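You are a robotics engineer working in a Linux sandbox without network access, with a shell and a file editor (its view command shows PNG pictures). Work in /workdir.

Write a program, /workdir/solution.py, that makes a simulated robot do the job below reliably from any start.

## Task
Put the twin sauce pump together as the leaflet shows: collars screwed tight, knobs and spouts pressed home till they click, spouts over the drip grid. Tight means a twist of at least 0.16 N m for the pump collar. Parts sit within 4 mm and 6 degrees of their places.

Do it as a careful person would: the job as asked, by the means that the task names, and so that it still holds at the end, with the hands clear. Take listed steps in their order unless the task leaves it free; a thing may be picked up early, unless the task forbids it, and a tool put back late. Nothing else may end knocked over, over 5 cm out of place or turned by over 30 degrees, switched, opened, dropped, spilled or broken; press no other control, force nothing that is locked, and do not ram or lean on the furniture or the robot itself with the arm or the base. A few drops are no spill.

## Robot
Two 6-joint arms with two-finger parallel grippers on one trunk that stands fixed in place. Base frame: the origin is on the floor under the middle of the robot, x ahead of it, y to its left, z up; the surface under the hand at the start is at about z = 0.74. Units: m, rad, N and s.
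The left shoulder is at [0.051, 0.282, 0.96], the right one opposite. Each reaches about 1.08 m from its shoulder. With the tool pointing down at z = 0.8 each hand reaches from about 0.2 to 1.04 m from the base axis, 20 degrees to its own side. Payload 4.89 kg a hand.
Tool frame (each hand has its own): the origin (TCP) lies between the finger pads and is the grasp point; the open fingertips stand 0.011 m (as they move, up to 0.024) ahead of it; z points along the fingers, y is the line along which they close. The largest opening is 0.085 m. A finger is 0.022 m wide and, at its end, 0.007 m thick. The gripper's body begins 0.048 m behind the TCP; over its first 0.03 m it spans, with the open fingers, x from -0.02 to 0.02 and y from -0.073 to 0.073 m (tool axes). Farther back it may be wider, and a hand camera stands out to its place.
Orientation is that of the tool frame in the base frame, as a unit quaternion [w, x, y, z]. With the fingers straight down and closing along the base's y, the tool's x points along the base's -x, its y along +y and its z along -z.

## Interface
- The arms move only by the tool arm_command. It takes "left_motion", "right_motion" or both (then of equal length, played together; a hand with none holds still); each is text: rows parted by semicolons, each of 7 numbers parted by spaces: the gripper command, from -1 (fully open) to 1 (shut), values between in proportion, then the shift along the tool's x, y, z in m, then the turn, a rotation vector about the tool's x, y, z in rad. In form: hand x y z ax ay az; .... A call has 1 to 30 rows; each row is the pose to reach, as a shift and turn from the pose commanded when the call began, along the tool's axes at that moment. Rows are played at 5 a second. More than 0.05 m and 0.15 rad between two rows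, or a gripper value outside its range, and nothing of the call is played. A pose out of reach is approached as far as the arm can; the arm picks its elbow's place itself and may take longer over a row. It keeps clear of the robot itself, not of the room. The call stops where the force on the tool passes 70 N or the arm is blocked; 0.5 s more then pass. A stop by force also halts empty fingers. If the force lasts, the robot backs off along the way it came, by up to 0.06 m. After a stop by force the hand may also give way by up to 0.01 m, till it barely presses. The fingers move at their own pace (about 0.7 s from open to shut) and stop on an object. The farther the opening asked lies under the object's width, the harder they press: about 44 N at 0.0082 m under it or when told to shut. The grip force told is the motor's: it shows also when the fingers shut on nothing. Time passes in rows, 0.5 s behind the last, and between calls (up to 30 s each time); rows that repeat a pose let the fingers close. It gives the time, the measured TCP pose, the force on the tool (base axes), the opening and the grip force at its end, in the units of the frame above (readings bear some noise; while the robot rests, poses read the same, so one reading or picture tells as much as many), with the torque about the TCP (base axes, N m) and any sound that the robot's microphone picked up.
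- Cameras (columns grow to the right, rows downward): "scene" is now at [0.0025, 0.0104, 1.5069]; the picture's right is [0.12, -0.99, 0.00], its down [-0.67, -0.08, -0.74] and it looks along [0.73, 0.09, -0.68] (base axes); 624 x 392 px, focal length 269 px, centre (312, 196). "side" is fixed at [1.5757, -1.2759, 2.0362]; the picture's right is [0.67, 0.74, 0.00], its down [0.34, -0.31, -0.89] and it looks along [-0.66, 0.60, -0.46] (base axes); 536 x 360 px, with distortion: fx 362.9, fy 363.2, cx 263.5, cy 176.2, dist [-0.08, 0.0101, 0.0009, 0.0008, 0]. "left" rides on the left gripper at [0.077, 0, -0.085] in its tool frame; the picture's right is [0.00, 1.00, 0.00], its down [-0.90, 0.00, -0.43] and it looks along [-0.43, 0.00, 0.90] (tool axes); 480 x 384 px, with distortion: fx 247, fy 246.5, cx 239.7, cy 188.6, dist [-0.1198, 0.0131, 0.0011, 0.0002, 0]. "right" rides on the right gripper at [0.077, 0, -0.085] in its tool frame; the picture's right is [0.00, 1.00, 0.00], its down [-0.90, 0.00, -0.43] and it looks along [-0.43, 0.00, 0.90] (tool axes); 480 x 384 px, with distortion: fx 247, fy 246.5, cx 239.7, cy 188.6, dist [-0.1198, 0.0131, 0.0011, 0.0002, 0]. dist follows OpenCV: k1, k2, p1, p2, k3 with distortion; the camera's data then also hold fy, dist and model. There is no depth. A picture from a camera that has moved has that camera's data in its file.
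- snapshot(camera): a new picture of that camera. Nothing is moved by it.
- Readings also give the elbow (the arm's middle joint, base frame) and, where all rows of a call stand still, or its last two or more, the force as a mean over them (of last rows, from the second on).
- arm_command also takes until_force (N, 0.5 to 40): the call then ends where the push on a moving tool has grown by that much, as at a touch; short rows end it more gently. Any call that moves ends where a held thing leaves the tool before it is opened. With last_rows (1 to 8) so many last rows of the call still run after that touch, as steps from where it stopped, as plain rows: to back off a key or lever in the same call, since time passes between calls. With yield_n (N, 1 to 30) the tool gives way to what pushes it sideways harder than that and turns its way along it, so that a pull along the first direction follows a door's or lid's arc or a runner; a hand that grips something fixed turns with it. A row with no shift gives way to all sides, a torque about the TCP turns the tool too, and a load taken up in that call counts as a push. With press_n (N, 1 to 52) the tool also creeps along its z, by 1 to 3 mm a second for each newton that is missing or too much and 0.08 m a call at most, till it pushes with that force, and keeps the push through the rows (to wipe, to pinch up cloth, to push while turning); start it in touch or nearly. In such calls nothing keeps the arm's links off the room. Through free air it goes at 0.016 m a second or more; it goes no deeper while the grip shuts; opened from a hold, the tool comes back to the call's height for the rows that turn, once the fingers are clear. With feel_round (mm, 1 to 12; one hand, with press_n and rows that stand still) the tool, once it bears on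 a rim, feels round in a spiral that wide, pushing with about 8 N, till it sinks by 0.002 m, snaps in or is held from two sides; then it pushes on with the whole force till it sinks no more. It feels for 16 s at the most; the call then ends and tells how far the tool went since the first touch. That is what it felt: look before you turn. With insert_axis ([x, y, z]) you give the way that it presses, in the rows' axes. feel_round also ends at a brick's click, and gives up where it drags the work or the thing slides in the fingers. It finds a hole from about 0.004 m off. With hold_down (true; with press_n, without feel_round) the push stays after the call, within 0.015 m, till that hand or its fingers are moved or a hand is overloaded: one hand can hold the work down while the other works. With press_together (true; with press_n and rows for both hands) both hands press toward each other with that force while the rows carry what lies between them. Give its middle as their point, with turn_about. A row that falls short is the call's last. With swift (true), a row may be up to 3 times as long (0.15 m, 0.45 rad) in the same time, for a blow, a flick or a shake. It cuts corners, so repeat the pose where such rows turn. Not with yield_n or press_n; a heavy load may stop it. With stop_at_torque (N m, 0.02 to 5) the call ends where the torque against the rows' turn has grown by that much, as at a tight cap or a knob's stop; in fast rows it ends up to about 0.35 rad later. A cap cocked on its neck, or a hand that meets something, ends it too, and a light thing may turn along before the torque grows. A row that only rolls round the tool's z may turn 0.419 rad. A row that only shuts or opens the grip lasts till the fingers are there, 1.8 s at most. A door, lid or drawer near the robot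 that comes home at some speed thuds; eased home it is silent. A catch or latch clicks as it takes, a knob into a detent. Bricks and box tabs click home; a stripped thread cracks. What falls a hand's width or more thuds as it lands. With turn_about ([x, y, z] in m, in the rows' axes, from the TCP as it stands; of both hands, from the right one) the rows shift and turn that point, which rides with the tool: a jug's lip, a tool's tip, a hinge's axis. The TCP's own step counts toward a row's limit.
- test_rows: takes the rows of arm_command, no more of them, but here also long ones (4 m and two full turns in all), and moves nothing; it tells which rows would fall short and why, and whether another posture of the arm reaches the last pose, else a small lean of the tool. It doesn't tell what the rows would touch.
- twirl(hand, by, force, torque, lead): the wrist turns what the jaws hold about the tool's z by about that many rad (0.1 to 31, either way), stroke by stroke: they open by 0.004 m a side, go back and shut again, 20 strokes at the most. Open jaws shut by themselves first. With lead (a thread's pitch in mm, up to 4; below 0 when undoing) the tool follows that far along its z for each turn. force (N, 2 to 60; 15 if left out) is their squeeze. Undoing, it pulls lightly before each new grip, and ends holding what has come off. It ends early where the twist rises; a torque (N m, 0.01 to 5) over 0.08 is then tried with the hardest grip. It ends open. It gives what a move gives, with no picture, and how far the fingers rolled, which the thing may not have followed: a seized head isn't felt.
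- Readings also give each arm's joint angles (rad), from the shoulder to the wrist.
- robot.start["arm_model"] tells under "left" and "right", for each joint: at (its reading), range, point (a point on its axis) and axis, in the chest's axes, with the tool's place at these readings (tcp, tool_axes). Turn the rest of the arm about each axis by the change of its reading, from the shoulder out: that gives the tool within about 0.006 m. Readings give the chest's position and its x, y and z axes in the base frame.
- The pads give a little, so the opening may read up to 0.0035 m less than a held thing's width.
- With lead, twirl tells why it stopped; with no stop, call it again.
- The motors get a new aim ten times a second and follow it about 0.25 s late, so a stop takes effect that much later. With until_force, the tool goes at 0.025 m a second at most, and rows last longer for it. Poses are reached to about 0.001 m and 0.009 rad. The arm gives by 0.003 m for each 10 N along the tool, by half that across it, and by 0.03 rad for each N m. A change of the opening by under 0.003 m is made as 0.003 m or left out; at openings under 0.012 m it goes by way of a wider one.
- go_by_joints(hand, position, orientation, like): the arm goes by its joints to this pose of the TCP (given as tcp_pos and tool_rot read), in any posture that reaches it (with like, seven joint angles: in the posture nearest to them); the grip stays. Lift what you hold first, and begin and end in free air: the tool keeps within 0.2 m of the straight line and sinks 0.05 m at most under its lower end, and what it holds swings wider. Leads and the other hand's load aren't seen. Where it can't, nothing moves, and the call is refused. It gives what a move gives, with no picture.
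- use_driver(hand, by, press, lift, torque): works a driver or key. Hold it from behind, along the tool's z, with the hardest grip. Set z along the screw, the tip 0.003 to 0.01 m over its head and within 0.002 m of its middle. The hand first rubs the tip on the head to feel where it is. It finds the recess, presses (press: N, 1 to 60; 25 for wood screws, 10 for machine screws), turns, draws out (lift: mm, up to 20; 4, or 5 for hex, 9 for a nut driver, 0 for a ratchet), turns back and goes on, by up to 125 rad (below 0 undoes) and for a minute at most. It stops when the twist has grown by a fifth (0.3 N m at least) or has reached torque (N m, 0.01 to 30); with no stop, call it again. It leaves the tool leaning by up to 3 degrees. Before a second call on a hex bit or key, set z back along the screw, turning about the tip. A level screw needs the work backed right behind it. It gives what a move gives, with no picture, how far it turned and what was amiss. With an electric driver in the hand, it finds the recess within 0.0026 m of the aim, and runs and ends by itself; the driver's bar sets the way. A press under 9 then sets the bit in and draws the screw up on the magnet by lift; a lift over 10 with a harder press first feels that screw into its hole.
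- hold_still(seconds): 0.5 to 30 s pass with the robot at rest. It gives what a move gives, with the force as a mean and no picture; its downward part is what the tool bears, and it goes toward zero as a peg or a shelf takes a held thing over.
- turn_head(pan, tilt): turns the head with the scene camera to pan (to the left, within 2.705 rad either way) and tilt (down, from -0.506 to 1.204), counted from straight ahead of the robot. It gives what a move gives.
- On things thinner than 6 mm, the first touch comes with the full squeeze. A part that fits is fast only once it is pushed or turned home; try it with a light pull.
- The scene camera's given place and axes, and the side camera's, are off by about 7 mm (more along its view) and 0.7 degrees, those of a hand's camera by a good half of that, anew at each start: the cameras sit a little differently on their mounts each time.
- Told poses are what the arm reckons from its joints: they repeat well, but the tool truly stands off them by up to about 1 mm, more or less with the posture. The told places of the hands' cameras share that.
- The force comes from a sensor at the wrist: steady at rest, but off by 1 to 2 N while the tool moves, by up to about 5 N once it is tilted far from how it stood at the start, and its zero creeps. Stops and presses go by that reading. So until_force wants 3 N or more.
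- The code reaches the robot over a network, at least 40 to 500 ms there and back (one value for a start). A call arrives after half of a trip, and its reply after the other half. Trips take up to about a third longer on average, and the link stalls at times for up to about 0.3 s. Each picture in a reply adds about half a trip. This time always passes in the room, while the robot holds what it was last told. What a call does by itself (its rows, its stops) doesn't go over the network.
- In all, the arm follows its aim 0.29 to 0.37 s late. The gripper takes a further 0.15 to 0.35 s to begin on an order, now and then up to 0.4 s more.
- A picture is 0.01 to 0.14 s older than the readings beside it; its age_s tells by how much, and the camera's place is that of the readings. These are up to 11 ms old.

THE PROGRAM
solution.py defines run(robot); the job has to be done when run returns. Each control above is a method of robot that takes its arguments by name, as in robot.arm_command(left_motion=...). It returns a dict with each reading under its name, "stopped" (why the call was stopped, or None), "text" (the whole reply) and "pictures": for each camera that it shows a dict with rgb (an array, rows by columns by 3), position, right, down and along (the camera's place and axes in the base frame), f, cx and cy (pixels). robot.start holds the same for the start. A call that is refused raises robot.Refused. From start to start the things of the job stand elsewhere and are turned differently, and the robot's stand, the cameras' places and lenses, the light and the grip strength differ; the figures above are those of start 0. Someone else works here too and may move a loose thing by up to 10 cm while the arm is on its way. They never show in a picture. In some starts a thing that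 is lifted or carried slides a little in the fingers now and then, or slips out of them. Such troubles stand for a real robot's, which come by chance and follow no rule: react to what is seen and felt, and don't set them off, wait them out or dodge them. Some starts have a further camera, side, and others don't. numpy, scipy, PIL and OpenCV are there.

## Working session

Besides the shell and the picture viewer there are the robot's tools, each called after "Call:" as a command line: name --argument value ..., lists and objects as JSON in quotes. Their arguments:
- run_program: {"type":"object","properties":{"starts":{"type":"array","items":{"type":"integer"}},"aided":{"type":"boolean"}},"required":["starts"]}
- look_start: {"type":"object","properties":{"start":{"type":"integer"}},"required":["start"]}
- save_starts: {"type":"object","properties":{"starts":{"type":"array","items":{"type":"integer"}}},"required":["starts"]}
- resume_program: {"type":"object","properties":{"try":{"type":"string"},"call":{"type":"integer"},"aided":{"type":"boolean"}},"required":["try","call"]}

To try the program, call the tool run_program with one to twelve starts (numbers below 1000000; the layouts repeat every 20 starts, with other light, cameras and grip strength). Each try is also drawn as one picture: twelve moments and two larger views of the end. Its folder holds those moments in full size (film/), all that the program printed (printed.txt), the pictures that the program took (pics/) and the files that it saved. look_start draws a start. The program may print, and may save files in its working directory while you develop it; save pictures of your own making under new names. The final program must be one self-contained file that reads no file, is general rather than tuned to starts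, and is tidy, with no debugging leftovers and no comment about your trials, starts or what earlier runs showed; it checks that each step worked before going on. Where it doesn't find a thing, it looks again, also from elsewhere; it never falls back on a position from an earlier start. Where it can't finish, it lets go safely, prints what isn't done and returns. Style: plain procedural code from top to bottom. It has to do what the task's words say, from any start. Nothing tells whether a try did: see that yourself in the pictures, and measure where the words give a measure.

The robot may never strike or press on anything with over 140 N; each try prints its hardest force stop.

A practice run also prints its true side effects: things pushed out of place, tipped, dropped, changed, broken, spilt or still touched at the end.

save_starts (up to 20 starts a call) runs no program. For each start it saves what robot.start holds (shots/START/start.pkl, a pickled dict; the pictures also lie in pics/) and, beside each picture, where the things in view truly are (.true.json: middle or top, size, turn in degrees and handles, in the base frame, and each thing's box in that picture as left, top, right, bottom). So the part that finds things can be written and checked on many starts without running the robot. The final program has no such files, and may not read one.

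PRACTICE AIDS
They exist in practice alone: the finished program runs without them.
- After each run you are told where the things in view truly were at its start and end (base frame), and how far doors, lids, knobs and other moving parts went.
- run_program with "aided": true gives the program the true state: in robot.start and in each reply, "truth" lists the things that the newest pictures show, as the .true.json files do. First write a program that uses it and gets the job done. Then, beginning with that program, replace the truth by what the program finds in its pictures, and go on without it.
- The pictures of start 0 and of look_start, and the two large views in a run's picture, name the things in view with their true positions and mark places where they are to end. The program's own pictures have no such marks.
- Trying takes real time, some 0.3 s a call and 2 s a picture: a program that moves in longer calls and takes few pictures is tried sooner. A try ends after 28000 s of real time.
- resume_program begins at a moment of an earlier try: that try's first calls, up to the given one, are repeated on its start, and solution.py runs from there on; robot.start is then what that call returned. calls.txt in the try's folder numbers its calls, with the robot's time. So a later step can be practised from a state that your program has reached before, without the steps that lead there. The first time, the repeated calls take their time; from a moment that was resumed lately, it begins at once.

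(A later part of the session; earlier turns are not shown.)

View /workdir/runs/024_start27/film.png

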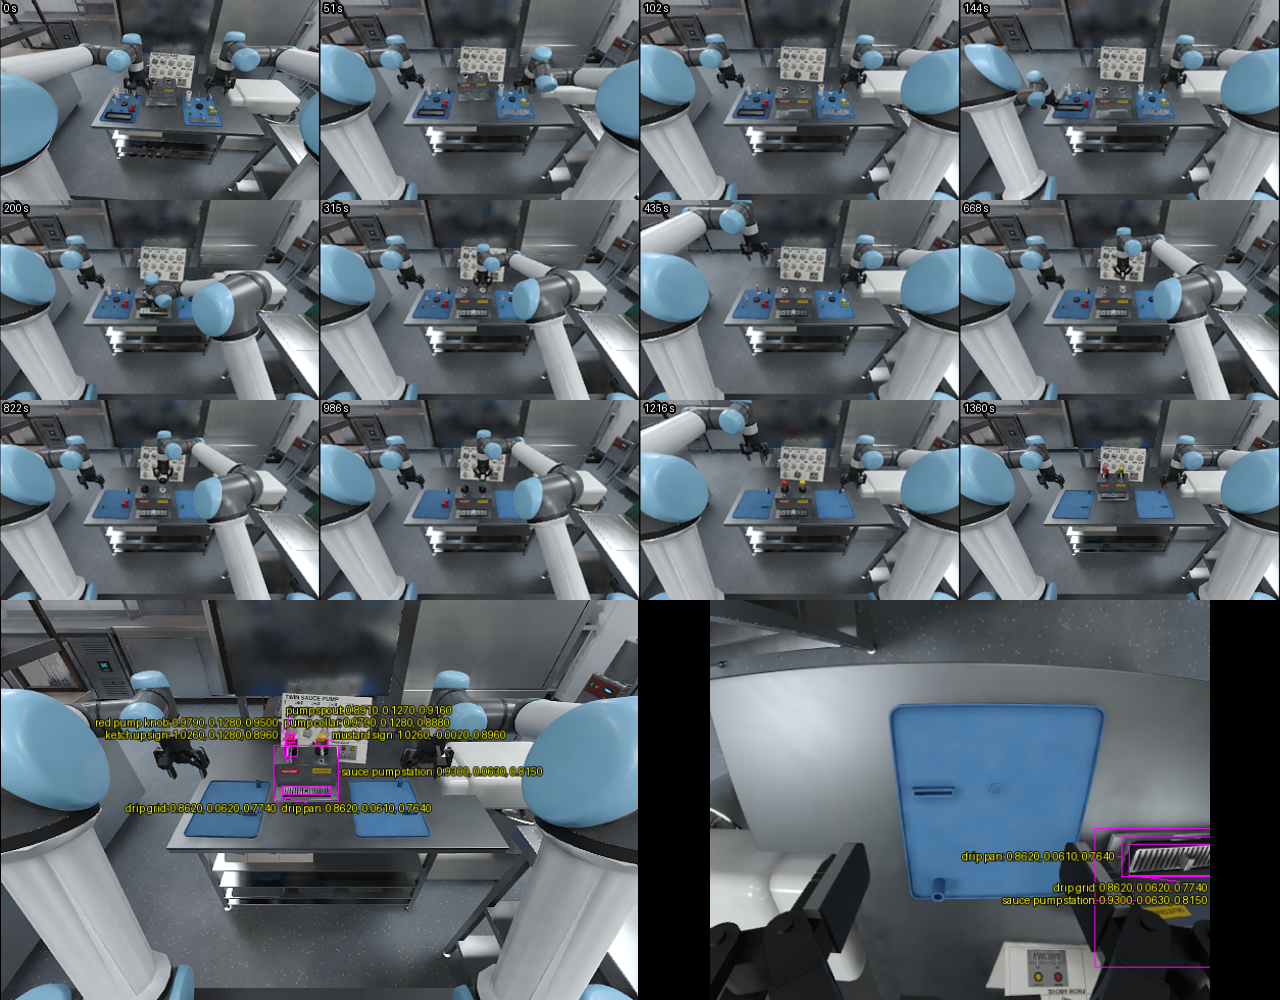

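```bash
cd /workdir; wc -l dev/*.py; cat mk.sh; cat dev/task.py | sed -n 1,420p
```

```text
    48 dev/base.py
    60 dev/bundle.py
    18 dev/cam.py
    58 dev/dbg.py
    10 dev/e1.py
    21 dev/e10.py
    19 dev/e11.py
    47 dev/e2.py
    21 dev/e3.py
    47 dev/e4.py
    32 dev/e5.py
    68 dev/e6.py
    11 dev/e7.py
    16 dev/e8.py
    31 dev/e9.py
    11 dev/ed.py
   157 dev/fit.py
    14 dev/g1.py
    14 dev/g10.py
    13 dev/g11.py
    12 dev/g12.py
    16 dev/g13.py
    13 dev/g14.py
    12 dev/g15.py
    18 dev/g2.py
    11 dev/g3.py
    21 dev/g4.py
    13 dev/g5.py
    23 dev/g6.py
    21 dev/g7.py
    16 dev/g8.py
     8 dev/g9.py
    33 dev/kin.py
    24 dev/lib.py
    21 dev/m1.py
    23 dev/m2.py
    44 dev/m3.py
     6 dev/m4.py
    30 dev/m5.py
    16 dev/meas.py
   149 dev/mot.py
    35 dev/pf.py
    23 dev/q.py
    98 dev/shapes.py
     8 dev/sheet.py
    16 dev/sm.py
    15 dev/t1.py
    12 dev/t10.py
    13 dev/t2.py
    22 dev/t3.py
    14 dev/t4.py
    24 dev/t5.py
    21 dev/t6.py
    14 dev/t7.py
    41 dev/t8.py
    18 dev/t9.py
   761 dev/task.py
   172 dev/vis.py
    95 dev/x12.py
    77 dev/xdev.py
    23 dev/xdrop.py
    41 dev/xds.py
    10 dev/xe1.py
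    39 dev/xe2.py
     7 dev/xneg.py
  2845 total
cd /workdir/dev; cat vis.py shapes.py fit.py mot.py task.py "$@" > ../solution.py


STEPS = [('left', 'pan'), ('right', 'grid')] + [(hand, name) for name in ('cylinder', 'ball', 'spring', 'plunger', 'collar', 'ring', 'knob', 'sign', 'spout') for hand in SIDE]
# Where the fingertips take each part and how wide it is there, in mm.
GRIPS = {'pan': ((0, 98.5, 9), 3), 'grid': ((0, 0, 17), 12), 'cylinder': ((0, 0, 73), 44.4), 'ball': ((0, 0, 5.5), 19),
         'spring': ((0, 0, 26), 28), 'plunger': ((0, 0, 72), 12), 'collar': ((0, 0, 4), 56), 'ring': ((0, 0, 3), 24),
         'knob': ((0, 0, 7), 38), 'sign': ((0, 0, 23), 50), 'spout': ((-6, 0, 57), 12)}
# Where on the station each part goes, and the heights of its foot as it enters, as it is let go and in the end, in mm.
SEATS = {'pan': (LEDGE - 3, 21, 21, 14), 'grid': (LEDGE + 0.3, 34, 17, 17), 'cylinder': (NECK, 147, 76, 64), 'ball': (NECK, 152, 149, 68),
         'spring': (NECK, 152, 129, 67.5), 'plunger': (NECK, 152, 112.5, 112.5), 'collar': (NECK, 207.5, 146.5, 140),
         'ring': (NECK, 207.5, 156, 156), 'knob': (NECK, 207.5, 199.7, 198.3), 'sign': (SLOT, 147, 135, 135), 'spout': (SOCKET, 150.5, 136.9, 135)}
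# Yaws, pitches and rolls (degrees) to try for a fallen part, where they are not those of any round thing.
ATTITUDES = dict.fromkeys(('pan', 'grid'), (range(-90, 90, 5), (-20, 0, 20), range(-18, 19, 6)))
ATTITUDES.update(dict.fromkeys(('spring', 'ring'), (range(0, 360, 15), range(0, 91, 15), [0])), ball=([0], [0], [0]),
                 sign=(range(0, 360, 15), (0, 70, 90, 110), range(-75, 76, 25)), spout=(range(0, 360, 15), (-20, 0, 20), (-110, -90, -70, 0, 70, 90, 110)))
# For a part that lies on its side: the height at which it is taken, and the turns about its axis with its width there, in mm.
ALL_ROUND = np.arange(24) * np.pi / 12
WAISTS = {name: (height, [(spin, width) for spin in ALL_ROUND]) for name, height, width in
          (('cylinder', 52, 37), ('spring', 22, 28), ('plunger', 34, 12), ('collar', 16, 56), ('ring', 15, 24), ('knob', 17, 38))}
WAISTS.update(sign=(24, [(0, 50), (np.pi / 2, 4), (-np.pi / 2, 4)]), spout=(45, [(np.pi / 2, 12), (-np.pi / 2, 12)]))
ROUND = ('cylinder', 'ball', 'spring', 'plunger', 'collar', 'ring', 'knob')
DROPPED_IN = ('cylinder', 'ball', 'spring')
ON_LEDGE = ('pan', 'grid')
MADE_FAST = ('collar', 'knob', 'spout')
# A height that clears everything on the table, and the most that a hand may lean over the station.
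CLEAR, LEVEL = 0.99, 1.4
WORLD = {'tray': {}, 'station': {}, 'parts': {}, 'holders': [], 'fitted': [], 'overviews': {'left': [], 'right': []}}


class Stuck(Exception):
    """A step that could not be done."""


def new_part(hand, name, place, axes=np.eye(3)):
    colour, patches = PAINTS[name]
    return dict(name=name, shape=SHAPES[name], paint=[(SAUCE[hand] if colour == 'sauce' else colour, patches)], place=place, axes=axes,
                free=freedom((0.01, 0.01, 0.0003), (0, 0, 0.1 * (name not in ROUND))))


def fallen_part(hand, name):
    part = new_part(hand, name, np.zeros(3))
    return dict(part, shape=part['shape'] + FALLEN_EDGES.get(name, []), paint=part['paint'] + FALLEN_PAINTS.get(name, []))


def attitudes(name):
    """The ways in which the part may have come to lie."""
    yaws, pitches, rolls = ATTITUDES.get(name, (range(0, 360, 15), range(0, 181, 15), [0]))
    return [Rot.from_euler('ZYX', (yaw, pitch, roll), degrees=True).as_matrix() for yaw in yaws for pitch in pitches for roll in rolls
            if name not in ROUND or yaw == 0 or pitch % 180]


def park(hand):
    STATE['opening'][hand] = WIDE
    travel(hand, WORLD['tray'][hand]['place'] + [-0.12, 0.05 * SIDE[hand], 0.25], pointing(), CLEAR)


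def find_trays():
    """Find the two blue trays with the head camera, turning the head if they don't show."""
    x, y = np.meshgrid(np.arange(0.3, 1.3, 0.005), np.arange(-0.9, 0.9, 0.005), indexing='ij')
    points = np.dstack([x, y, np.full_like(x, TRAY_FLOOR)])
    for pan, tilt in ((0, 0.75), (0.3, 0.6), (-0.3, 0.9)):
        call('turn_head', pan=pan, tilt=tilt)
        view = look('scene')
        blue = sample(colour_map(view, 'blue'), project(view, points)) * in_sight(view, points)
        score = 3 * cv2.blur(blue, (55, 63)) - 2.25 * cv2.blur(blue, (67, 75))
        for hand, side in SIDE.items():
            own = score * (side * y > 0)
            if own.max() > 0.35:
                WORLD['tray'][hand] = dict(shape=TRAY, paint=[], place=points.reshape(-1, 3)[own.argmax()], axes=np.eye(3), free=freedom((0.01, 0.01, 0), (0, 0, 0.1)))
        if len(WORLD['tray']) == 2:
            return
    raise Stuck('the trays are not in sight')


def calibrate(hand, views):
    """Work out how the hand's camera sits on its mount, from the round parts in several views and from its own fingers."""
    marks = [locate(views[:1], new_part(hand, name, WORLD['tray'][hand]['place']), 0.15) for name in ('cylinder', 'plunger', 'collar', 'ring', 'knob')]
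    marks = [mark for mark in marks if mark['score'] > 0.25]
    sights = []
    for k, mark in enumerate(marks):
        middle = (hull_points(mark) - mark['place']).mean(0) * UP
        for view in views:
            seen = locate([view], mark, 0.02)
            if seen['score'] > 0.25 and seen['count'] > 30:
                sights.append((k, view, middle, project(view, seen['place'] + middle)))
    if len(sights) < 12:
        return False

    def misses(state):
        shifts = np.c_[state[6:].reshape(-1, 2) * MM, np.zeros(len(marks))]
        errors = [project(view, marks[k]['place'] + shifts[k] + middle, state[:6] * MM) - pixel for k, view, middle, pixel in sights]
        return np.concatenate(errors + [0.03 * state])

    state = least_squares(misses, np.zeros(6 + 2 * len(marks)), loss='cauchy').x * MM
    MOUNT[hand] = state[:6]
    blend = dict(views[0], rgb=np.mean([view['rgb'] for view in views], 0), image=np.mean([view['image'] for view in views], 0), maps={})
    tcp, axes = blend.pop('tool')
    fingers = dict(shape=FINGERS, paint=[], place=tcp, axes=axes, free=freedom((0.003, 0.003, 0.003)))
    fingers = best_fit([blend], spots([blend], fingers, on_table(0.014, 0.001), 4))
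    off = fingers['place'] - tcp
    MOUNT[hand] = MOUNT[hand] - np.r_[blend['axes'] @ off, 0, 0, 0]
    for mark, change in zip(marks, state[6:].reshape(-1, 2)):
        mark['place'] = mark['place'] + [*(change - off[:2]), 0]
    fingers.update(place=tcp, free=freedom(), views=[blend] * len(views))
    refine(views, marks + [fingers], (3, 2, 1.5, 1.5), with_mount=True)
    return fingers['match'] > 0.4 and np.median([mark['match'] for mark in marks]) > 0.3


def survey(hand):
    """Look at the hand's tray from several sides and note where its parts stand."""
    for aside in (0, 0.02, -0.02):
        views = []
        for offset, lean in (((-0.02, 0, 0.28), 0), ((0.02, 0.07, 0.18), 0), ((0.02, -0.07, 0.18), 0), ((0.03, 0, 0.14), 0), ((-0.12, 0, 0.14), 0.35)):
            move(hand, WORLD['tray'][hand]['place'] + offset + [0, aside, 0], pointing(0, lean))
            views.append(look(hand))
        if calibrate(hand, views):
            break
    else:
        raise Stuck(f'the parts on the {hand} tray are not recognised')
    tray = WORLD['tray'][hand] = locate(views, dict(WORLD['tray'][hand], paint=[('blue', rectangle(-150, 150, -126, 126, 0))]), 0.03, 0.12)
    for name in ('grid', 'pan', 'cylinder', 'collar', 'knob', 'ring', 'sign', 'plunger', 'spout', 'spring', 'ball'):
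        if (hand, name) in STEPS:
            part = WORLD['parts'][hand, name] = locate(views, new_part(hand, name, tray['place'], tray['axes']), 0.15, 0.12 * (name not in ROUND))
            views = [hide(view, [part]) for view in views]
            if name in HOLDERS:
                WORLD['holders'].append(dict(part, shape=HOLDERS[name]))
    park(hand)


def on_station(station, u, v, z):
    return station['place'] + station['axes'] @ np.array([u, v, z]) * MM


def gap_between_trays():
    return (WORLD['tray']['left']['place'] + WORLD['tray']['right']['place']) / 2 * [1, 1, 0] + TABLE * UP


def station_edges():
    """The station's edges that no fitted part covers."""
    edges = BODY + FRAME * (('left', 'pan') not in WORLD['fitted'])
    return edges + [edge for hand in SIDE for edge in BORES[hand] if (hand, 'cylinder') not in WORLD['fitted']]


def find_station(hand, near):
    """Search for the station about this place, then fit it from close by."""
    guess = dict(shape=station_edges(), paint=LABELS, place=near, axes=np.eye(3), free=freedom((0.01, 0.01, 0.001), (0, 0, 0.1)))
    for aside in (0, 0.08, -0.08):
        travel(hand, near + [-0.22, aside, 0.27], pointing(0, 0.3), 1.0)
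        station = locate([look(hand)], guess, 0.15, 0.3)
        if station['score'] > 0.2:
            travel(hand, on_station(station, -110, 40 * SIDE[hand], 260), pointing(0, 0.35), 1.0)
            station = locate([look(hand)], station, 0.008, 0.02)
            if station['score'] > 0.2:
                return station
    raise Stuck('the station is not in sight')


def working_place():
    """The place between the trays, as far off as may be, where both hands reach all over the station."""
    place = gap_between_trays()
    while any(stretch(hand, place + [SLOT * MM, 0.065 * side, 0.215], pointing()) > 0.8 for hand, side in SIDE.items()):
        place[0] -= 0.002
    return place


def draw_station(goal):
    """Take the station by its two spout sockets and slide it to the goal, square to the robot."""
    grips = {}
    for hand, side in SIDE.items():
        station = WORLD['station'][hand]
        socket, yaw = on_station(station, SOCKET, 65 * side, 134.5), yaw_of(station['axes']) - 0.6 * side
        lean = lean_to_reach(hand, [socket + 0.06 * UP], yaw, 0.5)
        if lean is None:
            raise Stuck('the station is out of reach')
        axes = pointing(yaw, lean)
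        tips = socket + (0.002 + 0.011 * np.sin(lean)) * UP + turn(yaw * UP) @ [0.005, 0, 0]
        grips[hand] = (tips - tip_ahead(0.02) * axes[:, 2], axes)
        STATE['opening'][hand] = 0.042
    move_hands({hand: (place + 0.03 * (UP - axes[:, 2]), axes) for hand, (place, axes) in grips.items()})
    move_hands({hand: (place + 0.025 * UP, axes) for hand, (place, axes) in grips.items()})
    if not move_hands(grips, stride=0.005, until_force=6)['stopped']:
        STATE['opening'].update(left=0.006, right=0.006)
        play({hand: np.zeros((2, 6)) for hand in SIDE})
        if all(abs(reading(hand, 'opening') - 0.02) < 0.004 for hand in SIDE):
            back = station['axes'].T
            middle = (WORLD['station']['left']['place'] + WORLD['station']['right']['place']) / 2
            ends = {hand: (goal + back @ (place - middle) + [-0.004, 0, 0.0015 + middle[2] - TABLE], back @ axes) for hand, (place, axes) in grips.items()}
            move_hands(ends, stride=0.012)
        STATE['opening'].update(left=0.042, right=0.042)
        play({hand: np.zeros((2, 6)) for hand in SIDE})
    move_hands({hand: (where(hand)[0] + 0.04 * UP - 0.02 * where(hand)[1][:, 2], None) for hand in SIDE})
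    for hand in SIDE:
        park(hand)


def bring_station_near(near):
    """Draw the station to where the hands can work on it from above, and note where it stood."""
    goal = working_place()
    for _ in range(4):
        for hand in SIDE:
            station = WORLD['station'][hand] = find_station(hand, near)
            near = station['place']
            WORLD.setdefault('home', near)
            park(hand)
        if np.linalg.norm(station['place'] - goal) < 0.015 and abs(yaw_of(station['axes'])) < 0.06:
            return
        draw_station(goal)
        near = goal
    raise Stuck('the station could not be drawn into reach')


def seat(hand, name, height):
    return on_station(WORLD['station'][hand], SEATS[name][0], 65 * SIDE[hand] * (name not in ON_LEDGE), height)


def seated_part(hand, name):
    return new_part(hand, name, seat(hand, name, SEATS[name][3]), WORLD['station'][hand]['axes'])


def other_parts(hand, name):
    return [part for step, part in WORLD['parts'].items() if step != (hand, name)]


def obstacles(hand, name):
    """Points on everything that stands on the table, but for this part."""
    station = WORLD['station'][hand]
    block = np.mgrid[-25:106:10, -130:131:10, 14:135:20].reshape(3, -1).T
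    plate = np.mgrid[-105:-24:10, -130:131:10, 13:14].reshape(3, -1).T
    things = other_parts(hand, name) + [seated_part(*step) for step in WORLD['fitted']] + WORLD['holders']
    things += [*WORLD['tray'].values(), dict(station, shape=station_edges())]
    return np.concatenate([hull_points(thing) for thing in things] + [station['place'] + np.r_[block, plate] * MM @ station['axes'].T])


def clearance(place, axes, opening, points):
    """The least gap between the gripper in this pose and the points."""
    x, y, z = ((points - place) @ axes).T
    back = tip_ahead(opening) - z
    half_width = np.minimum(opening / 2 + 0.008 + 0.45 * np.maximum(back, 0), 0.075)
    fingers = np.max([abs(x) - np.where(back < 0.036, 0.011, 0.02), abs(y) - half_width, -back], 0)
    body = np.max([x - 0.11, -x - 0.045, abs(y) - 0.06, 0.08 - back], 0)
    return min(fingers.min(), body.min())


def clear_of(points, place, axes):
    """The place, raised till the open gripper is clear of the points."""
    while clearance(place, axes, WIDE, points) < 0.01:
        place = place + 0.01 * UP
    return place


def ground(hand, points):
    """The height of what lies under each point: the station's top, its ledge, or the table."""
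    station = WORLD['station'][hand]
    u, v, _ = np.moveaxis((points - station['place']) @ station['axes'] / MM, -1, 0)
    return TABLE + np.where((abs(u) < 105) & (abs(v) < 130), np.where(u > -25, 0.1345, 0.017), 0.002)


def behind_station(hand, view, points):
    rays = (points + share * (view['place'] - points) for share in np.arange(0.03, 0.6, 0.03))
    return np.any([ray[..., 2] < ground(hand, ray) for ray in rays], 0)


def overview(hand):
    """A picture of the hand's tray and the station, always from the same pose."""
    STATE['opening'][hand] = WIDE
    place = gap_between_trays() + [-0.075, 0.17 * SIDE[hand], 0.42]
    travel(hand, place + [0, 0.02 * SIDE[hand], 0], pointing(0, 0.15), CLEAR)
    move(hand, place, rest=2)
    return look(hand)


def changed_spots(hand, name, before, now):
    """The spots where something shows now that was not there before, the likeliest first."""
    x, y = np.meshgrid(np.arange(-0.22, 0.3, 0.002), np.arange(-0.52, 0.52, 0.002), indexing='ij')
    points = gap_between_trays() + np.dstack([x, y, 0 * x])
    points[..., 2] = ground(hand, points) + 0.01
    old, new = (np.log(sample(view['image'], project(view, points)) + 15) for view in (before, now))
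    new -= np.median(new - old, axis=(0, 1))
    change = np.maximum(new - cv2.dilate(old, np.ones((3, 3))), cv2.erode(old, np.ones((3, 3))) - new).max(2)
    part = fallen_part(hand, name)
    blue, colour = (sample(colour_map(now, paint), project(now, points)) for paint in ('blue', part['paint'][0][0]))
    weight = np.clip(change / 0.15 - 0.5, 0, 1) * (1 - blue) * (0.3 + colour) * in_sight(now, points) * ~behind_station(hand, now, points)
    size, found = bounds(part)[1].max(), []
    for _ in range(3):
        spot = points.reshape(-1, 3)[cv2.GaussianBlur(weight, (0, 0), size / 0.006).argmax()]
        near = np.linalg.norm((points - spot)[..., :2], axis=2) < 0.7 * size + 0.005
        if weight[near].sum() < 6:
            break
        found.append(np.average(points[near], 0, weight[near]))
        weight[near] = 0
    return [np.r_[spot[:2], ground(hand, spot)] for spot in found]


def look_round(hand, name, spot):
    """Pictures of a spot from several sides, with the things blanked out that could be taken for the part."""
    known = other_parts(hand, name) + [seated_part(*step) for step in WORLD['fitted'] if step[1] == name]
    known += [dict(shape=SOCKET_EDGES, place=seat(own, 'spout', 0), axes=np.eye(3)) for own in SIDE if name == 'ball']
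    points, views = obstacles(hand, name), []
    for x, y in ((-0.04, 0), (0.05, 0.11), (0.1, 0), (0.05, -0.11)):
        place = clear_of(points, within_reach(hand, spot + [x, y, 0.145], pointing()), pointing())
        travel(hand, within_reach(hand, place, pointing()), pointing(), CLEAR)
        views.append(look(hand))
    free = [view for view in views if not behind_station(hand, view, spot + 0.01 * UP)]
    return [hide(view, known) for view in free or views]


def stands(part):
    return part['axes'][2, 2] > 0.82


def tidy_pose(hand, part):
    """Of the poses in which the part looks the same, the handiest; a slight tilt counts as none."""
    name, axes = part['name'], part['axes']
    if name in ROUND:
        axis = -axes[:, 2] if name in ('spring', 'ring') and axes[:, 2] @ [-0.3, 0, 1] < 0 else axes[:, 2]
        axes = np.eye(3) if name == 'ball' or axis[2] > 0.985 else Rot.align_vectors([axis], [UP])[0].as_matrix()
    elif stands(part):
        axes = axes * [-1, -1, 1] if name != 'spout' and axes[0, 0] < 0 else axes
        axes = turn(yaw_of(axes) * UP) if axes[2, 2] > (0.9995 if name in ON_LEDGE else 0.995) else axes
    plain = new_part(hand, name, part['place'] + (part['axes'] - axes) @ bounds(part)[0], axes)
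    return dict(plain, shape=(plain if stands(plain) else part)['shape'], fallen=True)


def search_part(hand, name, handled):
    """Look for a part that is not where it was; once handled, it may lie anywhere and in any way."""
    last, STATE['opening'][hand] = WORLD['parts'][hand, name], WIDE
    centre = hull_points(last).mean(0)
    spot = np.r_[centre[:2], ground(hand, centre)]
    views = look_round(hand, name, spot)
    upright = new_part(hand, name, np.r_[last['place'][:2], TRAY_FLOOR], WORLD['tray'][hand]['axes'])
    moved = locate(views, upright, 0.15, 0.3 * (name not in ROUND))
    if not handled and moved['score'] > 0.33:
        return moved
    best = locate_freely(views, fallen_part(hand, name), attitudes(name), spot)
    if best['score'] < 0.33:
        now, earlier, tried = overview(hand), WORLD['overviews'][hand], [spot]
        places = changed_spots(hand, name, earlier[-1], now) + [moved['place']] * (moved['score'] > 0.2)
        places += [seat(hand, name, SEATS[name][2])] * (name in MADE_FAST + ON_LEDGE) + changed_spots(hand, name, earlier[0], now)
        for spot in places:
            if best['score'] < 0.42 and min(np.linalg.norm(spot - other) for other in tried) > 0.015:
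                tried.append(spot)
                found = locate_freely(look_round(hand, name, spot), fallen_part(hand, name), attitudes(name), spot)
                best = max(best, found, key=lambda part: part['score'])
    return tidy_pose(hand, best) if best['score'] > 0.2 else None


def upright_grips(hand, part):
    """Ways to take a standing part as it goes into its seat: fingertip point, spin, lean, width and cost."""
    name = part['name']
    for spin in np.arange(-7, 8) * 0.225 if name in ROUND else [0]:
        for lean in np.arange(0.2 * (name in ON_LEDGE), 0.71, 0.05):
            tips = part['place'] + part['axes'] @ np.maximum(GRIPS[name][0], [-99, -99, 2 + 11 * np.sin(lean)]) * MM
            if stretch(hand, tips + 0.07 * UP, part['axes'] @ pointing(spin, lean)) < ARM:
                yield tips, spin, lean, GRIPS[name][1] * MM, 0.005 * lean
                break


def lying_grips(hand, part):
    """Ways to take a lying part from above, best so that it stands once the hand is turned level."""
    height, across = WAISTS.get(part['name'], (0, []))
    waist, floor = part['place'] + height * MM * part['axes'][:, 2], hull_points(part)[:, 2].min()
    first = np.arctan2(part['axes'][2, 1], part['axes'][2, 0]) * (part['name'] in ROUND)
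    for spin, width in across:
        for lean in np.arange(-20, 37) / 10:
            axes = part['axes'] @ pointing(first + spin, lean)
            corner = 0.011 * abs(axes[2, 0]) + (width / 2 + 12) * MM * abs(axes[2, 1])
            depth = min(waist[2] - corner - floor + 0.001, 0.012)
            if axes[2, 2] < -0.87 and abs(yaw_of(axes)) < 2.6 and depth > 0 and stretch(hand, waist + 0.05 * UP, axes) < ARM:
                cost = 0.004 * np.arccos(-axes[2, 2]) - 0.3 * depth + 0.01 * (not 0 <= lean <= LEVEL) + 0.005 * (lean < 0)
                yield waist + depth * axes[:, 2], first + spin, lean, width * MM, cost


def plan_grip(hand, part):
    """The grip that takes the part with the most room to spare."""
    points, plans = obstacles(hand, part['name']), []
    for tips, spin, lean, width, cost in upright_grips(hand, part) if stands(part) else lying_grips(hand, part):
        axes = part['axes'] @ pointing(spin, lean)
        place = tips - tip_ahead(width) * axes[:, 2]
        cost += 0.001 * abs(yaw_of(axes) - yaw_of(aimed(hand)))
        for room in (0.018, 0.01):
            merit = min(clearance(place, axes, width + room, points), 0.004) + 0.2 * room - cost
            plans.append(dict(place=place, axes=axes, tips=tips, spin=spin, lean=lean, width=width, opening=width + room, merit=merit))
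    if not plans:
        raise Stuck(f"the {hand} {part['name']} lies where the hand cannot take it")
    return max(plans, key=lambda plan: plan['merit'])


def spot_part(hand, name):
    """Fit the part in a new picture; tells whether it is still where it was."""
    last = WORLD['parts'][hand, name]
    part = locate([look(hand)], last, 0.008, 0.04 * (name not in ROUND))
    if part['score'] < 0.18 or np.linalg.norm(part['place'] - last['place']) > 0.006:
        return 'fallen' in last
    if not (name == 'spout' and stands(part)):
        WORLD['parts'][hand, name] = part
    return True


def holds(hand, grip):
    return abs(reading(hand, 'opening') - grip['width']) < min(0.004, 0.6 * grip['width'])


def take(hand, name):
    """Pick the part up; returns it with its pose in the tool's frame, or None."""
    grip = plan_grip(hand, WORLD['parts'][hand, name])
    above = np.r_[grip['place'][:2], max(grip['place'][2] + 0.035, TRAY_FLOOR + 0.13)]
    STATE['opening'][hand] = WIDE
    travel(hand, clear_of(obstacles(hand, name), above, grip['axes']), grip['axes'], CLEAR)
    if not spot_part(hand, name):
        return None
    top = hull_points(WORLD['parts'][hand, name])[:, 2].max()
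    grip = plan_grip(hand, WORLD['parts'][hand, name])
    STATE['opening'][hand] = grip['opening']
    move(hand, np.r_[grip['place'][:2], where(hand)[0][2]], grip['axes'], rest=3)
    if where(hand)[0][2] > top + 0.07:
        if feel_down(hand, where(hand)[0][2] - top - 0.05, 0.005) or not spot_part(hand, name):
            return None
    part = WORLD['parts'][hand, name]
    grip = plan_grip(hand, part)
    move(hand, np.r_[grip['place'][:2], where(hand)[0][2]], grip['axes'])
```

```bash
cd /workdir; cat dev/task.py | sed -n 420,761p
```

```text
    move(hand, np.r_[grip['place'][:2], where(hand)[0][2]], grip['axes'])
    move(hand, grip['place'], stride=0.005, until_force=5)
    if where(hand)[0][2] > grip['place'][2] + 0.003:
        return None
    set_jaws(hand, max(grip['width'] - 0.014, 0))
    if not holds(hand, grip):
        set_jaws(hand, grip['opening'])
        return None
    here, axes = where(hand)
    local = (part['place'] - here) @ axes
    local[1] = (part['place'] - grip['tips']) @ axes[:, 1]
    facing = part['axes'] @ turn(grip['spin'] * UP * (name in ROUND))
    move(hand, here + 0.055 * (part['axes'][:, 2] if stands(part) else UP), stride=0.012)
    ready = stands(part) and (name != 'collar' or grip['lean'] == 0)
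    return dict(part, place=local, axes=axes.T @ facing, grip=grip, ready=ready)


def in_hand(hand, held):
    """The held part in the base frame."""
    here, axes = where(hand)
    return dict(held, place=here + axes @ held['place'], axes=axes @ held['axes'])


def hold_as(hand, held, part):
    """Note that the held part truly hangs in this pose."""
    here, axes = where(hand)
    held.update(place=(part['place'] - here) @ axes, axes=axes.T @ part['axes'])


def foot_height(hand, held):
    return (in_hand(hand, held)['place'][2] - TABLE) / MM


def tool_over_seat(hand, held, height):
    axes = WORLD['station'][hand]['axes'] @ held['axes'].T
    return seat(hand, held['name'], height) - axes @ held['place'], axes


def check_grip(hand, view, held):
    """See whether the part has slid down in the fingers, and take that into account."""
    part = in_hand(hand, held)
    guess = dict(part, place=part['place'] - 0.005 * UP, free=freedom((0.0005, 0.0005, 0.002)))
    seen = best_fit([view], spots([view], guess, [(0.001 * np.eye(6)[2], 7)], 3))
    slide = part['place'][2] - seen['place'][2]
    if seen['score'] > 0.28 and slide > 0.003:
        hold_as(hand, held, dict(part, place=part['place'] - slide * UP))


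def check_spout(hand, held):
    """The spout is edge-on to the hand that holds it, so the other hand looks how it hangs over its socket."""
    other, side = OTHER[hand], SIDE[hand]
    travel(other, on_station(WORLD['station'][other], -50, -50 * side, 245), pointing(1.2 * side, 0.6), 1.0)
    view = look(other)
    park(other)
    station = locate([view], dict(WORLD['station'][other], shape=station_edges(), paint=[]), 0.004, 0.02)
    socket = dict(shape=SOCKET_EDGES, paint=[], place=on_station(station, SOCKET, 65 * side, 0), axes=np.eye(3), free=freedom((0.002, 0, 0.001)))
    offset = best_fit([view], [socket])['place'] - seat(hand, 'spout', 0)
    part, lever = in_hand(hand, held), -0.065 * UP
    guess = dict(fallen_part(hand, 'spout'), paint=[], place=part['place'] + offset - 0.007 * UP, axes=part['axes'],
                 free=freedom((0.003, 0, 0.003), (0, 0.05, 0), part['axes'], lever))
    ways = [(0.001 * np.eye(6)[0], 8), (0.0015 * np.eye(6)[2], 9), (freedom(twist=(0, 0.025, 0), lever=lever)[0], 12)]
    seen = best_fit([view], spots([view], guess, ways, 6))
    if seen['score'] > 0.2:
        hold_as(hand, held, dict(seen, place=seen['place'] - offset))


def see_station(hand, view):
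    station = locate([view], dict(WORLD['station'][hand], shape=station_edges(), paint=[]), 0.004, 0.02)
    if station['score'] > 0.18:
        WORLD['station'][hand] = station
    return station['score'] > 0.18


def carry(hand, held):
    """Carry the held part up and level with its seat, then in from the side; from near the station, high over it."""
    place, axes = tool_over_seat(hand, held, SEATS[held['name']][1] + 25)
    across = WORLD['station'][hand]['axes'][:, 1]
    aside = across @ (where(hand)[0] - place)
    if held['name'] not in ON_LEDGE and aside * SIDE[hand] < 0.12:
        travel(hand, place, axes, tool_over_seat(hand, held, 240)[0][2])
    elif travel(hand, place + aside * across, axes, place[2]):
        move(hand, place)


def lower_in(hand, held, spiral):
    """Lower the held part into its seat, feeling round for the way in if it meets a rim; tells whether it is in."""
    name = held['name']
    _, entry, rest, _ = SEATS[name]
    beyond, deep_enough = 4 * (name not in DROPPED_IN), rest + (4 if name == 'knob' else 8.5)
    move(hand, *tool_over_seat(hand, held, entry + 25))
    if not move(hand, *tool_over_seat(hand, held, entry + 10), stride=0.005, until_force=5)['stopped']:
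        settle(hand, seat(hand, name, entry + 10), held['place'])
        feel_down(hand, (entry + 10 - rest + beyond) * MM)
    if foot_height(hand, held) > deep_enough and holds(hand, held['grip']):
        press(hand, 8, feel_round=spiral)
        if foot_height(hand, held) > deep_enough:
            feel_down(hand, (foot_height(hand, held) - rest + beyond) * MM)
    if foot_height(hand, held) < deep_enough and holds(hand, held['grip']):
        return True
    shift(hand, (entry + 25 - foot_height(hand, held)) * MM * UP)
    return False


def let_go(hand, away=0.04 * UP):
    set_jaws(hand, min(float(reading(hand, 'opening')) + 0.009, WIDE))
    move(hand, where(hand)[0] + away, stride=0.015)


def put_back(hand, held):
    """Put the part down where it was taken from, if the hand still holds it."""
    if holds(hand, held['grip']):
        travel(hand, held['grip']['place'] + 0.05 * UP, held['grip']['axes'], CLEAR + 0.06)
        feel_down(hand, 0.05)
        let_go(hand)


def set_in(hand, held):
    """Carry the held part over its seat and lower it in; tells whether it is there. If not, it is put back."""
    name = held['name']
    if holds(hand, held['grip']):
        carry(hand, held)
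    for spiral in (4, 7, 10):
        if not holds(hand, held['grip']):
            return False
        view = look(hand)
        if name not in ON_LEDGE and not see_station(hand, hide(view, [in_hand(hand, held)])):
            put_back(hand, held)
            bring_station_near(WORLD['station'][hand]['place'])
            return False
        if name == 'spout':
            check_spout(hand, held)
        elif name not in ('ball', 'spring'):
            check_grip(hand, view, held)
        if lower_in(hand, held, spiral):
            return True
    put_back(hand, held)
    return False


def set_down(hand, held):
    """Stand the held part on the station's top, a spout in its socket, so that it can be taken anew."""
    station, lean = WORLD['station'][hand], held['grip']['lean']
    yaw, turning_place = yaw_of(station['axes']), on_station(station, -40, 0, 285)
    axes = pointing(yaw, min(lean, LEVEL)) if lean >= 0 else pointing(1.3 * SIDE[hand])
    travel(hand, turning_place, pointing(yaw), turning_place[2])
    move(hand, turning_place, axes)
    if held['name'] == 'spout' and 0 < lean <= LEVEL:
        crosswise = dict(held, axes=held['axes'] @ turn(held['grip']['spin'] * UP))
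        down = any(holds(hand, held['grip']) and lower_in(hand, crosswise, spiral) for spiral in (7, 10, 12))
    else:
        corners = hull_points(in_hand(hand, held))
        foot = np.r_[(corners.min(0) + corners.max(0))[:2] / 2, corners[:, 2].min()]
        move(hand, where(hand)[0] + on_station(station, 8, 0, 160) - foot, stride=0.02)
        down = holds(hand, held['grip']) and feel_down(hand, 0.04)
    if down:
        WORLD['parts'][hand, held['name']] = in_hand(hand, held)
        let_go(hand, -0.045 * axes[:, 2])
    move(hand, np.r_[where(hand)[0][:2], turning_place[2]])
    move(hand, turning_place, pointing(yaw))
    put_back(hand, held)


def press_home(hand, forces):
    """Press harder and harder till the part clicks."""
    for force in forces:
        if 'snap' not in STATE['heard']:
            press(hand, force)
    press(hand, 2)
    return 'snap' in STATE['heard']


def press_knob(hand):
    """Press the knob home with the tips of the shut fingers."""
    STATE['opening'][hand] = 0.012
    move(hand, seat(hand, 'knob', SEATS['knob'][2] + 24 + 12) + tip_ahead(0.012) * UP, pointing(), rest=4)
    clicked = feel_down(hand, 0.017) and press_home(hand, (25, 35, 44, 52))
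    shift(hand, 0.025 * UP)
    return clicked


def press_spout(hand, held):
    """Press the spout home, with a new grip if it has slid in the fingers."""
    station = WORLD['station'][hand]
    place = seat(hand, 'spout', SEATS['spout'][2]) + station['axes'] @ GRIPS['spout'][0] * MM + tip_ahead(0.012) * UP
    if np.linalg.norm(place - where(hand)[0]) > 0.006 and 'snap' not in STATE['heard']:
        set_jaws(hand, 0.024)
        move(hand, place, pointing(yaw_of(station['axes'])), stride=0.005, until_force=5)
        set_jaws(hand, 0)
    return holds(hand, held['grip']) and press_home(hand, (14, 20, 27, 35, 42))


def fingertips_at(hand, u, z):
    """The pose in which the open fingertips stand side by side before the station, ready to push."""
    station = WORLD['station'][hand]
    axes = pointing(yaw_of(station['axes']), 0.3)
    return on_station(station, u - 10.5, 0, z) - tip_ahead(WIDE) * axes[:, 2], axes


def nudge_pan(hand):
    """The pan rests on the front rim of its frame: push it back till it drops in."""
    STATE['opening'][hand] = WIDE
    move(hand, *fingertips_at(hand, LEDGE - 42, 60), rest=2)
    if not move(hand, *fingertips_at(hand, LEDGE - 37, 28), stride=0.005, until_force=5)['stopped']:
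        move(hand, *fingertips_at(hand, LEDGE - 26.5, 28), stride=0.001, until_force=4)
    move(hand, *fingertips_at(hand, LEDGE - 37, 28), stride=0.005)


def screw_collar(hand):
    """Turn the collar down its thread till the twist tells that it is tight."""
    start = where(hand)[0][2]
    for _ in range(3):
        reply = call('twirl', hand=hand, by=16, force=20, torque=0.25, lead=3)
        STATE['aim'].pop(hand, None)
        STATE['opening'][hand] = float(reading(hand, 'opening'))
        if 'rose to the torque' in (reply['stopped'] or '') and start - where(hand)[0][2] > 0.002:
            return
    raise Stuck(f'the {hand} collar does not get tight')


def seen_in_bore(hand, name):
    """Look down the cylinder: the ball shows as a disc on its floor, and the spring hides the floor's edge."""
    axes = pointing(yaw_of(WORLD['station'][hand]['axes']) + SIDE[hand])
    travel(hand, seat(hand, name, 185) - 0.077 * axes[:, 0], axes, TABLE + 0.185)
    view = look(hand)
    ball, floor = (locate([view], dict(shape=shape, paint=[], place=seat(hand, name, 68), axes=np.eye(3), free=freedom((0.002, 0.002, 0))), span)['score']
                   for shape, span in ((circle(9, 9.4), 0.008), (circle(0, 15.3), 0.005)))
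    return {'cylinder': floor > 0.42, 'ball': ball > 0.36, 'spring': floor < 0.48}[name]


def seated(hand, name):
    """Look whether the part sits in its place."""
    STATE['opening'][hand] = WIDE
    if name in DROPPED_IN:
        return seen_in_bore(hand, name)
    station, part = WORLD['station'][hand], seated_part(hand, name)
    if name in ON_LEDGE:
        travel(hand, on_station(station, -115, 0, 125), pointing(yaw_of(station['axes']), 0.3), 0)
    else:
        axes = pointing(-1.0 * SIDE[hand])
        travel(hand, seat(hand, name, 245) + 0.02 * axes[:, 0], axes, TABLE + 0.245)
    if name == 'plunger':
        part.update(shape=wall(45, 93, 5.9) + circle(95, 4.9), paint=[])
    part['free'] = freedom((0.002, 0.002, 0.001), (0.02, 0.02, 0.03 * (name not in ROUND)))
    return locate([look(hand)], part, 0.003)['score'] > 0.25


def finish(hand, held):
    """Make the part fast where the leaflet says so and let go; tells whether it is home."""
    name = held['name']
    if name == 'collar':
        screw_collar(hand)
    fast = name != 'spout' or press_spout(hand, held)
    let_go(hand)
    if name == 'pan':
        nudge_pan(hand)
    if name == 'knob':
        return press_knob(hand)
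    return fast if name in MADE_FAST else seated(hand, name)


def fit_part(hand, name):
    """Fetch one part and fit it; one that has been moved, has fallen or sits askew is searched for and taken again."""
    WORLD['overviews'][hand][1:] = [overview(hand)]
    handled = False
    for _ in range(8):
        held = take(hand, name)
        STATE['heard'], handled = '', handled or held is not None
        delivered = held is not None and held['ready'] and set_in(hand, held)
        if delivered and finish(hand, held):
            return
        if held is None:
            shift(hand, 0.04 * UP)
        elif not held['ready']:
            set_down(hand, held)
        elif not delivered and name not in MADE_FAST + ON_LEDGE:
            travel(hand, seat(hand, name, 255), pointing(), CLEAR)
            if seated(hand, name):
                return
        part = search_part(hand, name, handled)
        if delivered and name not in MADE_FAST and (part is None or in_place(hand, part)):
            return
        if part is None:
            raise Stuck(f'the {hand} {name} is not to be found')
        WORLD['parts'][hand, name] = part
    raise Stuck(f'the {hand} {name} could not be brought to its place')


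def in_place(hand, part):
    home = seated_part(hand, part['name'])
    return np.linalg.norm(part['place'] - home['place']) < 0.004 and part['axes'][2, 2] > 0.997


def push_station_back():
    """Push the station back to where it stood, with both fingertips on the front edge of its plate."""
    hand = 'right'
    for _ in range(3):
        way = (WORLD['home'] - WORLD['station'][hand]['place']) * [1, 1, 0]
        if np.linalg.norm(way) < 0.03:
            return
        place, axes = fingertips_at(hand, -105 - 14, 7)
        travel(hand, place + 0.04 * UP, axes, CLEAR)
        if not move(hand, place, stride=0.005, until_force=5)['stopped']:
            move(hand, place + [0.014, 0, 0], stride=0.004)
            move(hand, place + [0.014, 0, 0] + way, stride=0.008)
        shift(hand, np.array([-0.04, 0, 0.02]))
        WORLD['station'][hand] = find_station(hand, WORLD['home'])
        park(hand)
    raise Stuck('the station is not back in its place')


def assemble():
    find_trays()
    for hand in SIDE:
        survey(hand)
    bring_station_near(gap_between_trays() + [0.13, 0, 0])
    for hand, name in STEPS:
        fit_part(hand, name)
        del WORLD['parts'][hand, name]
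        WORLD['fitted'].append((hand, name))
        park(hand)


def clear_away():
    """Set down what a hand may still hold, bring the hands clear and leave the station where it stood."""
    for hand in WORLD['tray']:
        if reading(hand, 'finger_force') > 10 and reading(hand, 'opening') > 0.001:
            feel_down(hand, 0.3, 0.01)
            let_go(hand)
        park(hand)
    if len(WORLD['station']) == 2:
        push_station_back()


def run(robot):
    STATE.update(robot=robot, reply=robot.start)
    for stage in (assemble, clear_away):
        try:
            stage()
        except (Stuck, robot.Refused) as trouble:
            print(f'Stopped: {trouble}.')
    left_to_do = [f'{hand} {name}' for hand, name in STEPS if (hand, name) not in WORLD['fitted']]
    print('Not fitted: ' + ', '.join(left_to_do) if left_to_do else 'All parts are fitted.')
```

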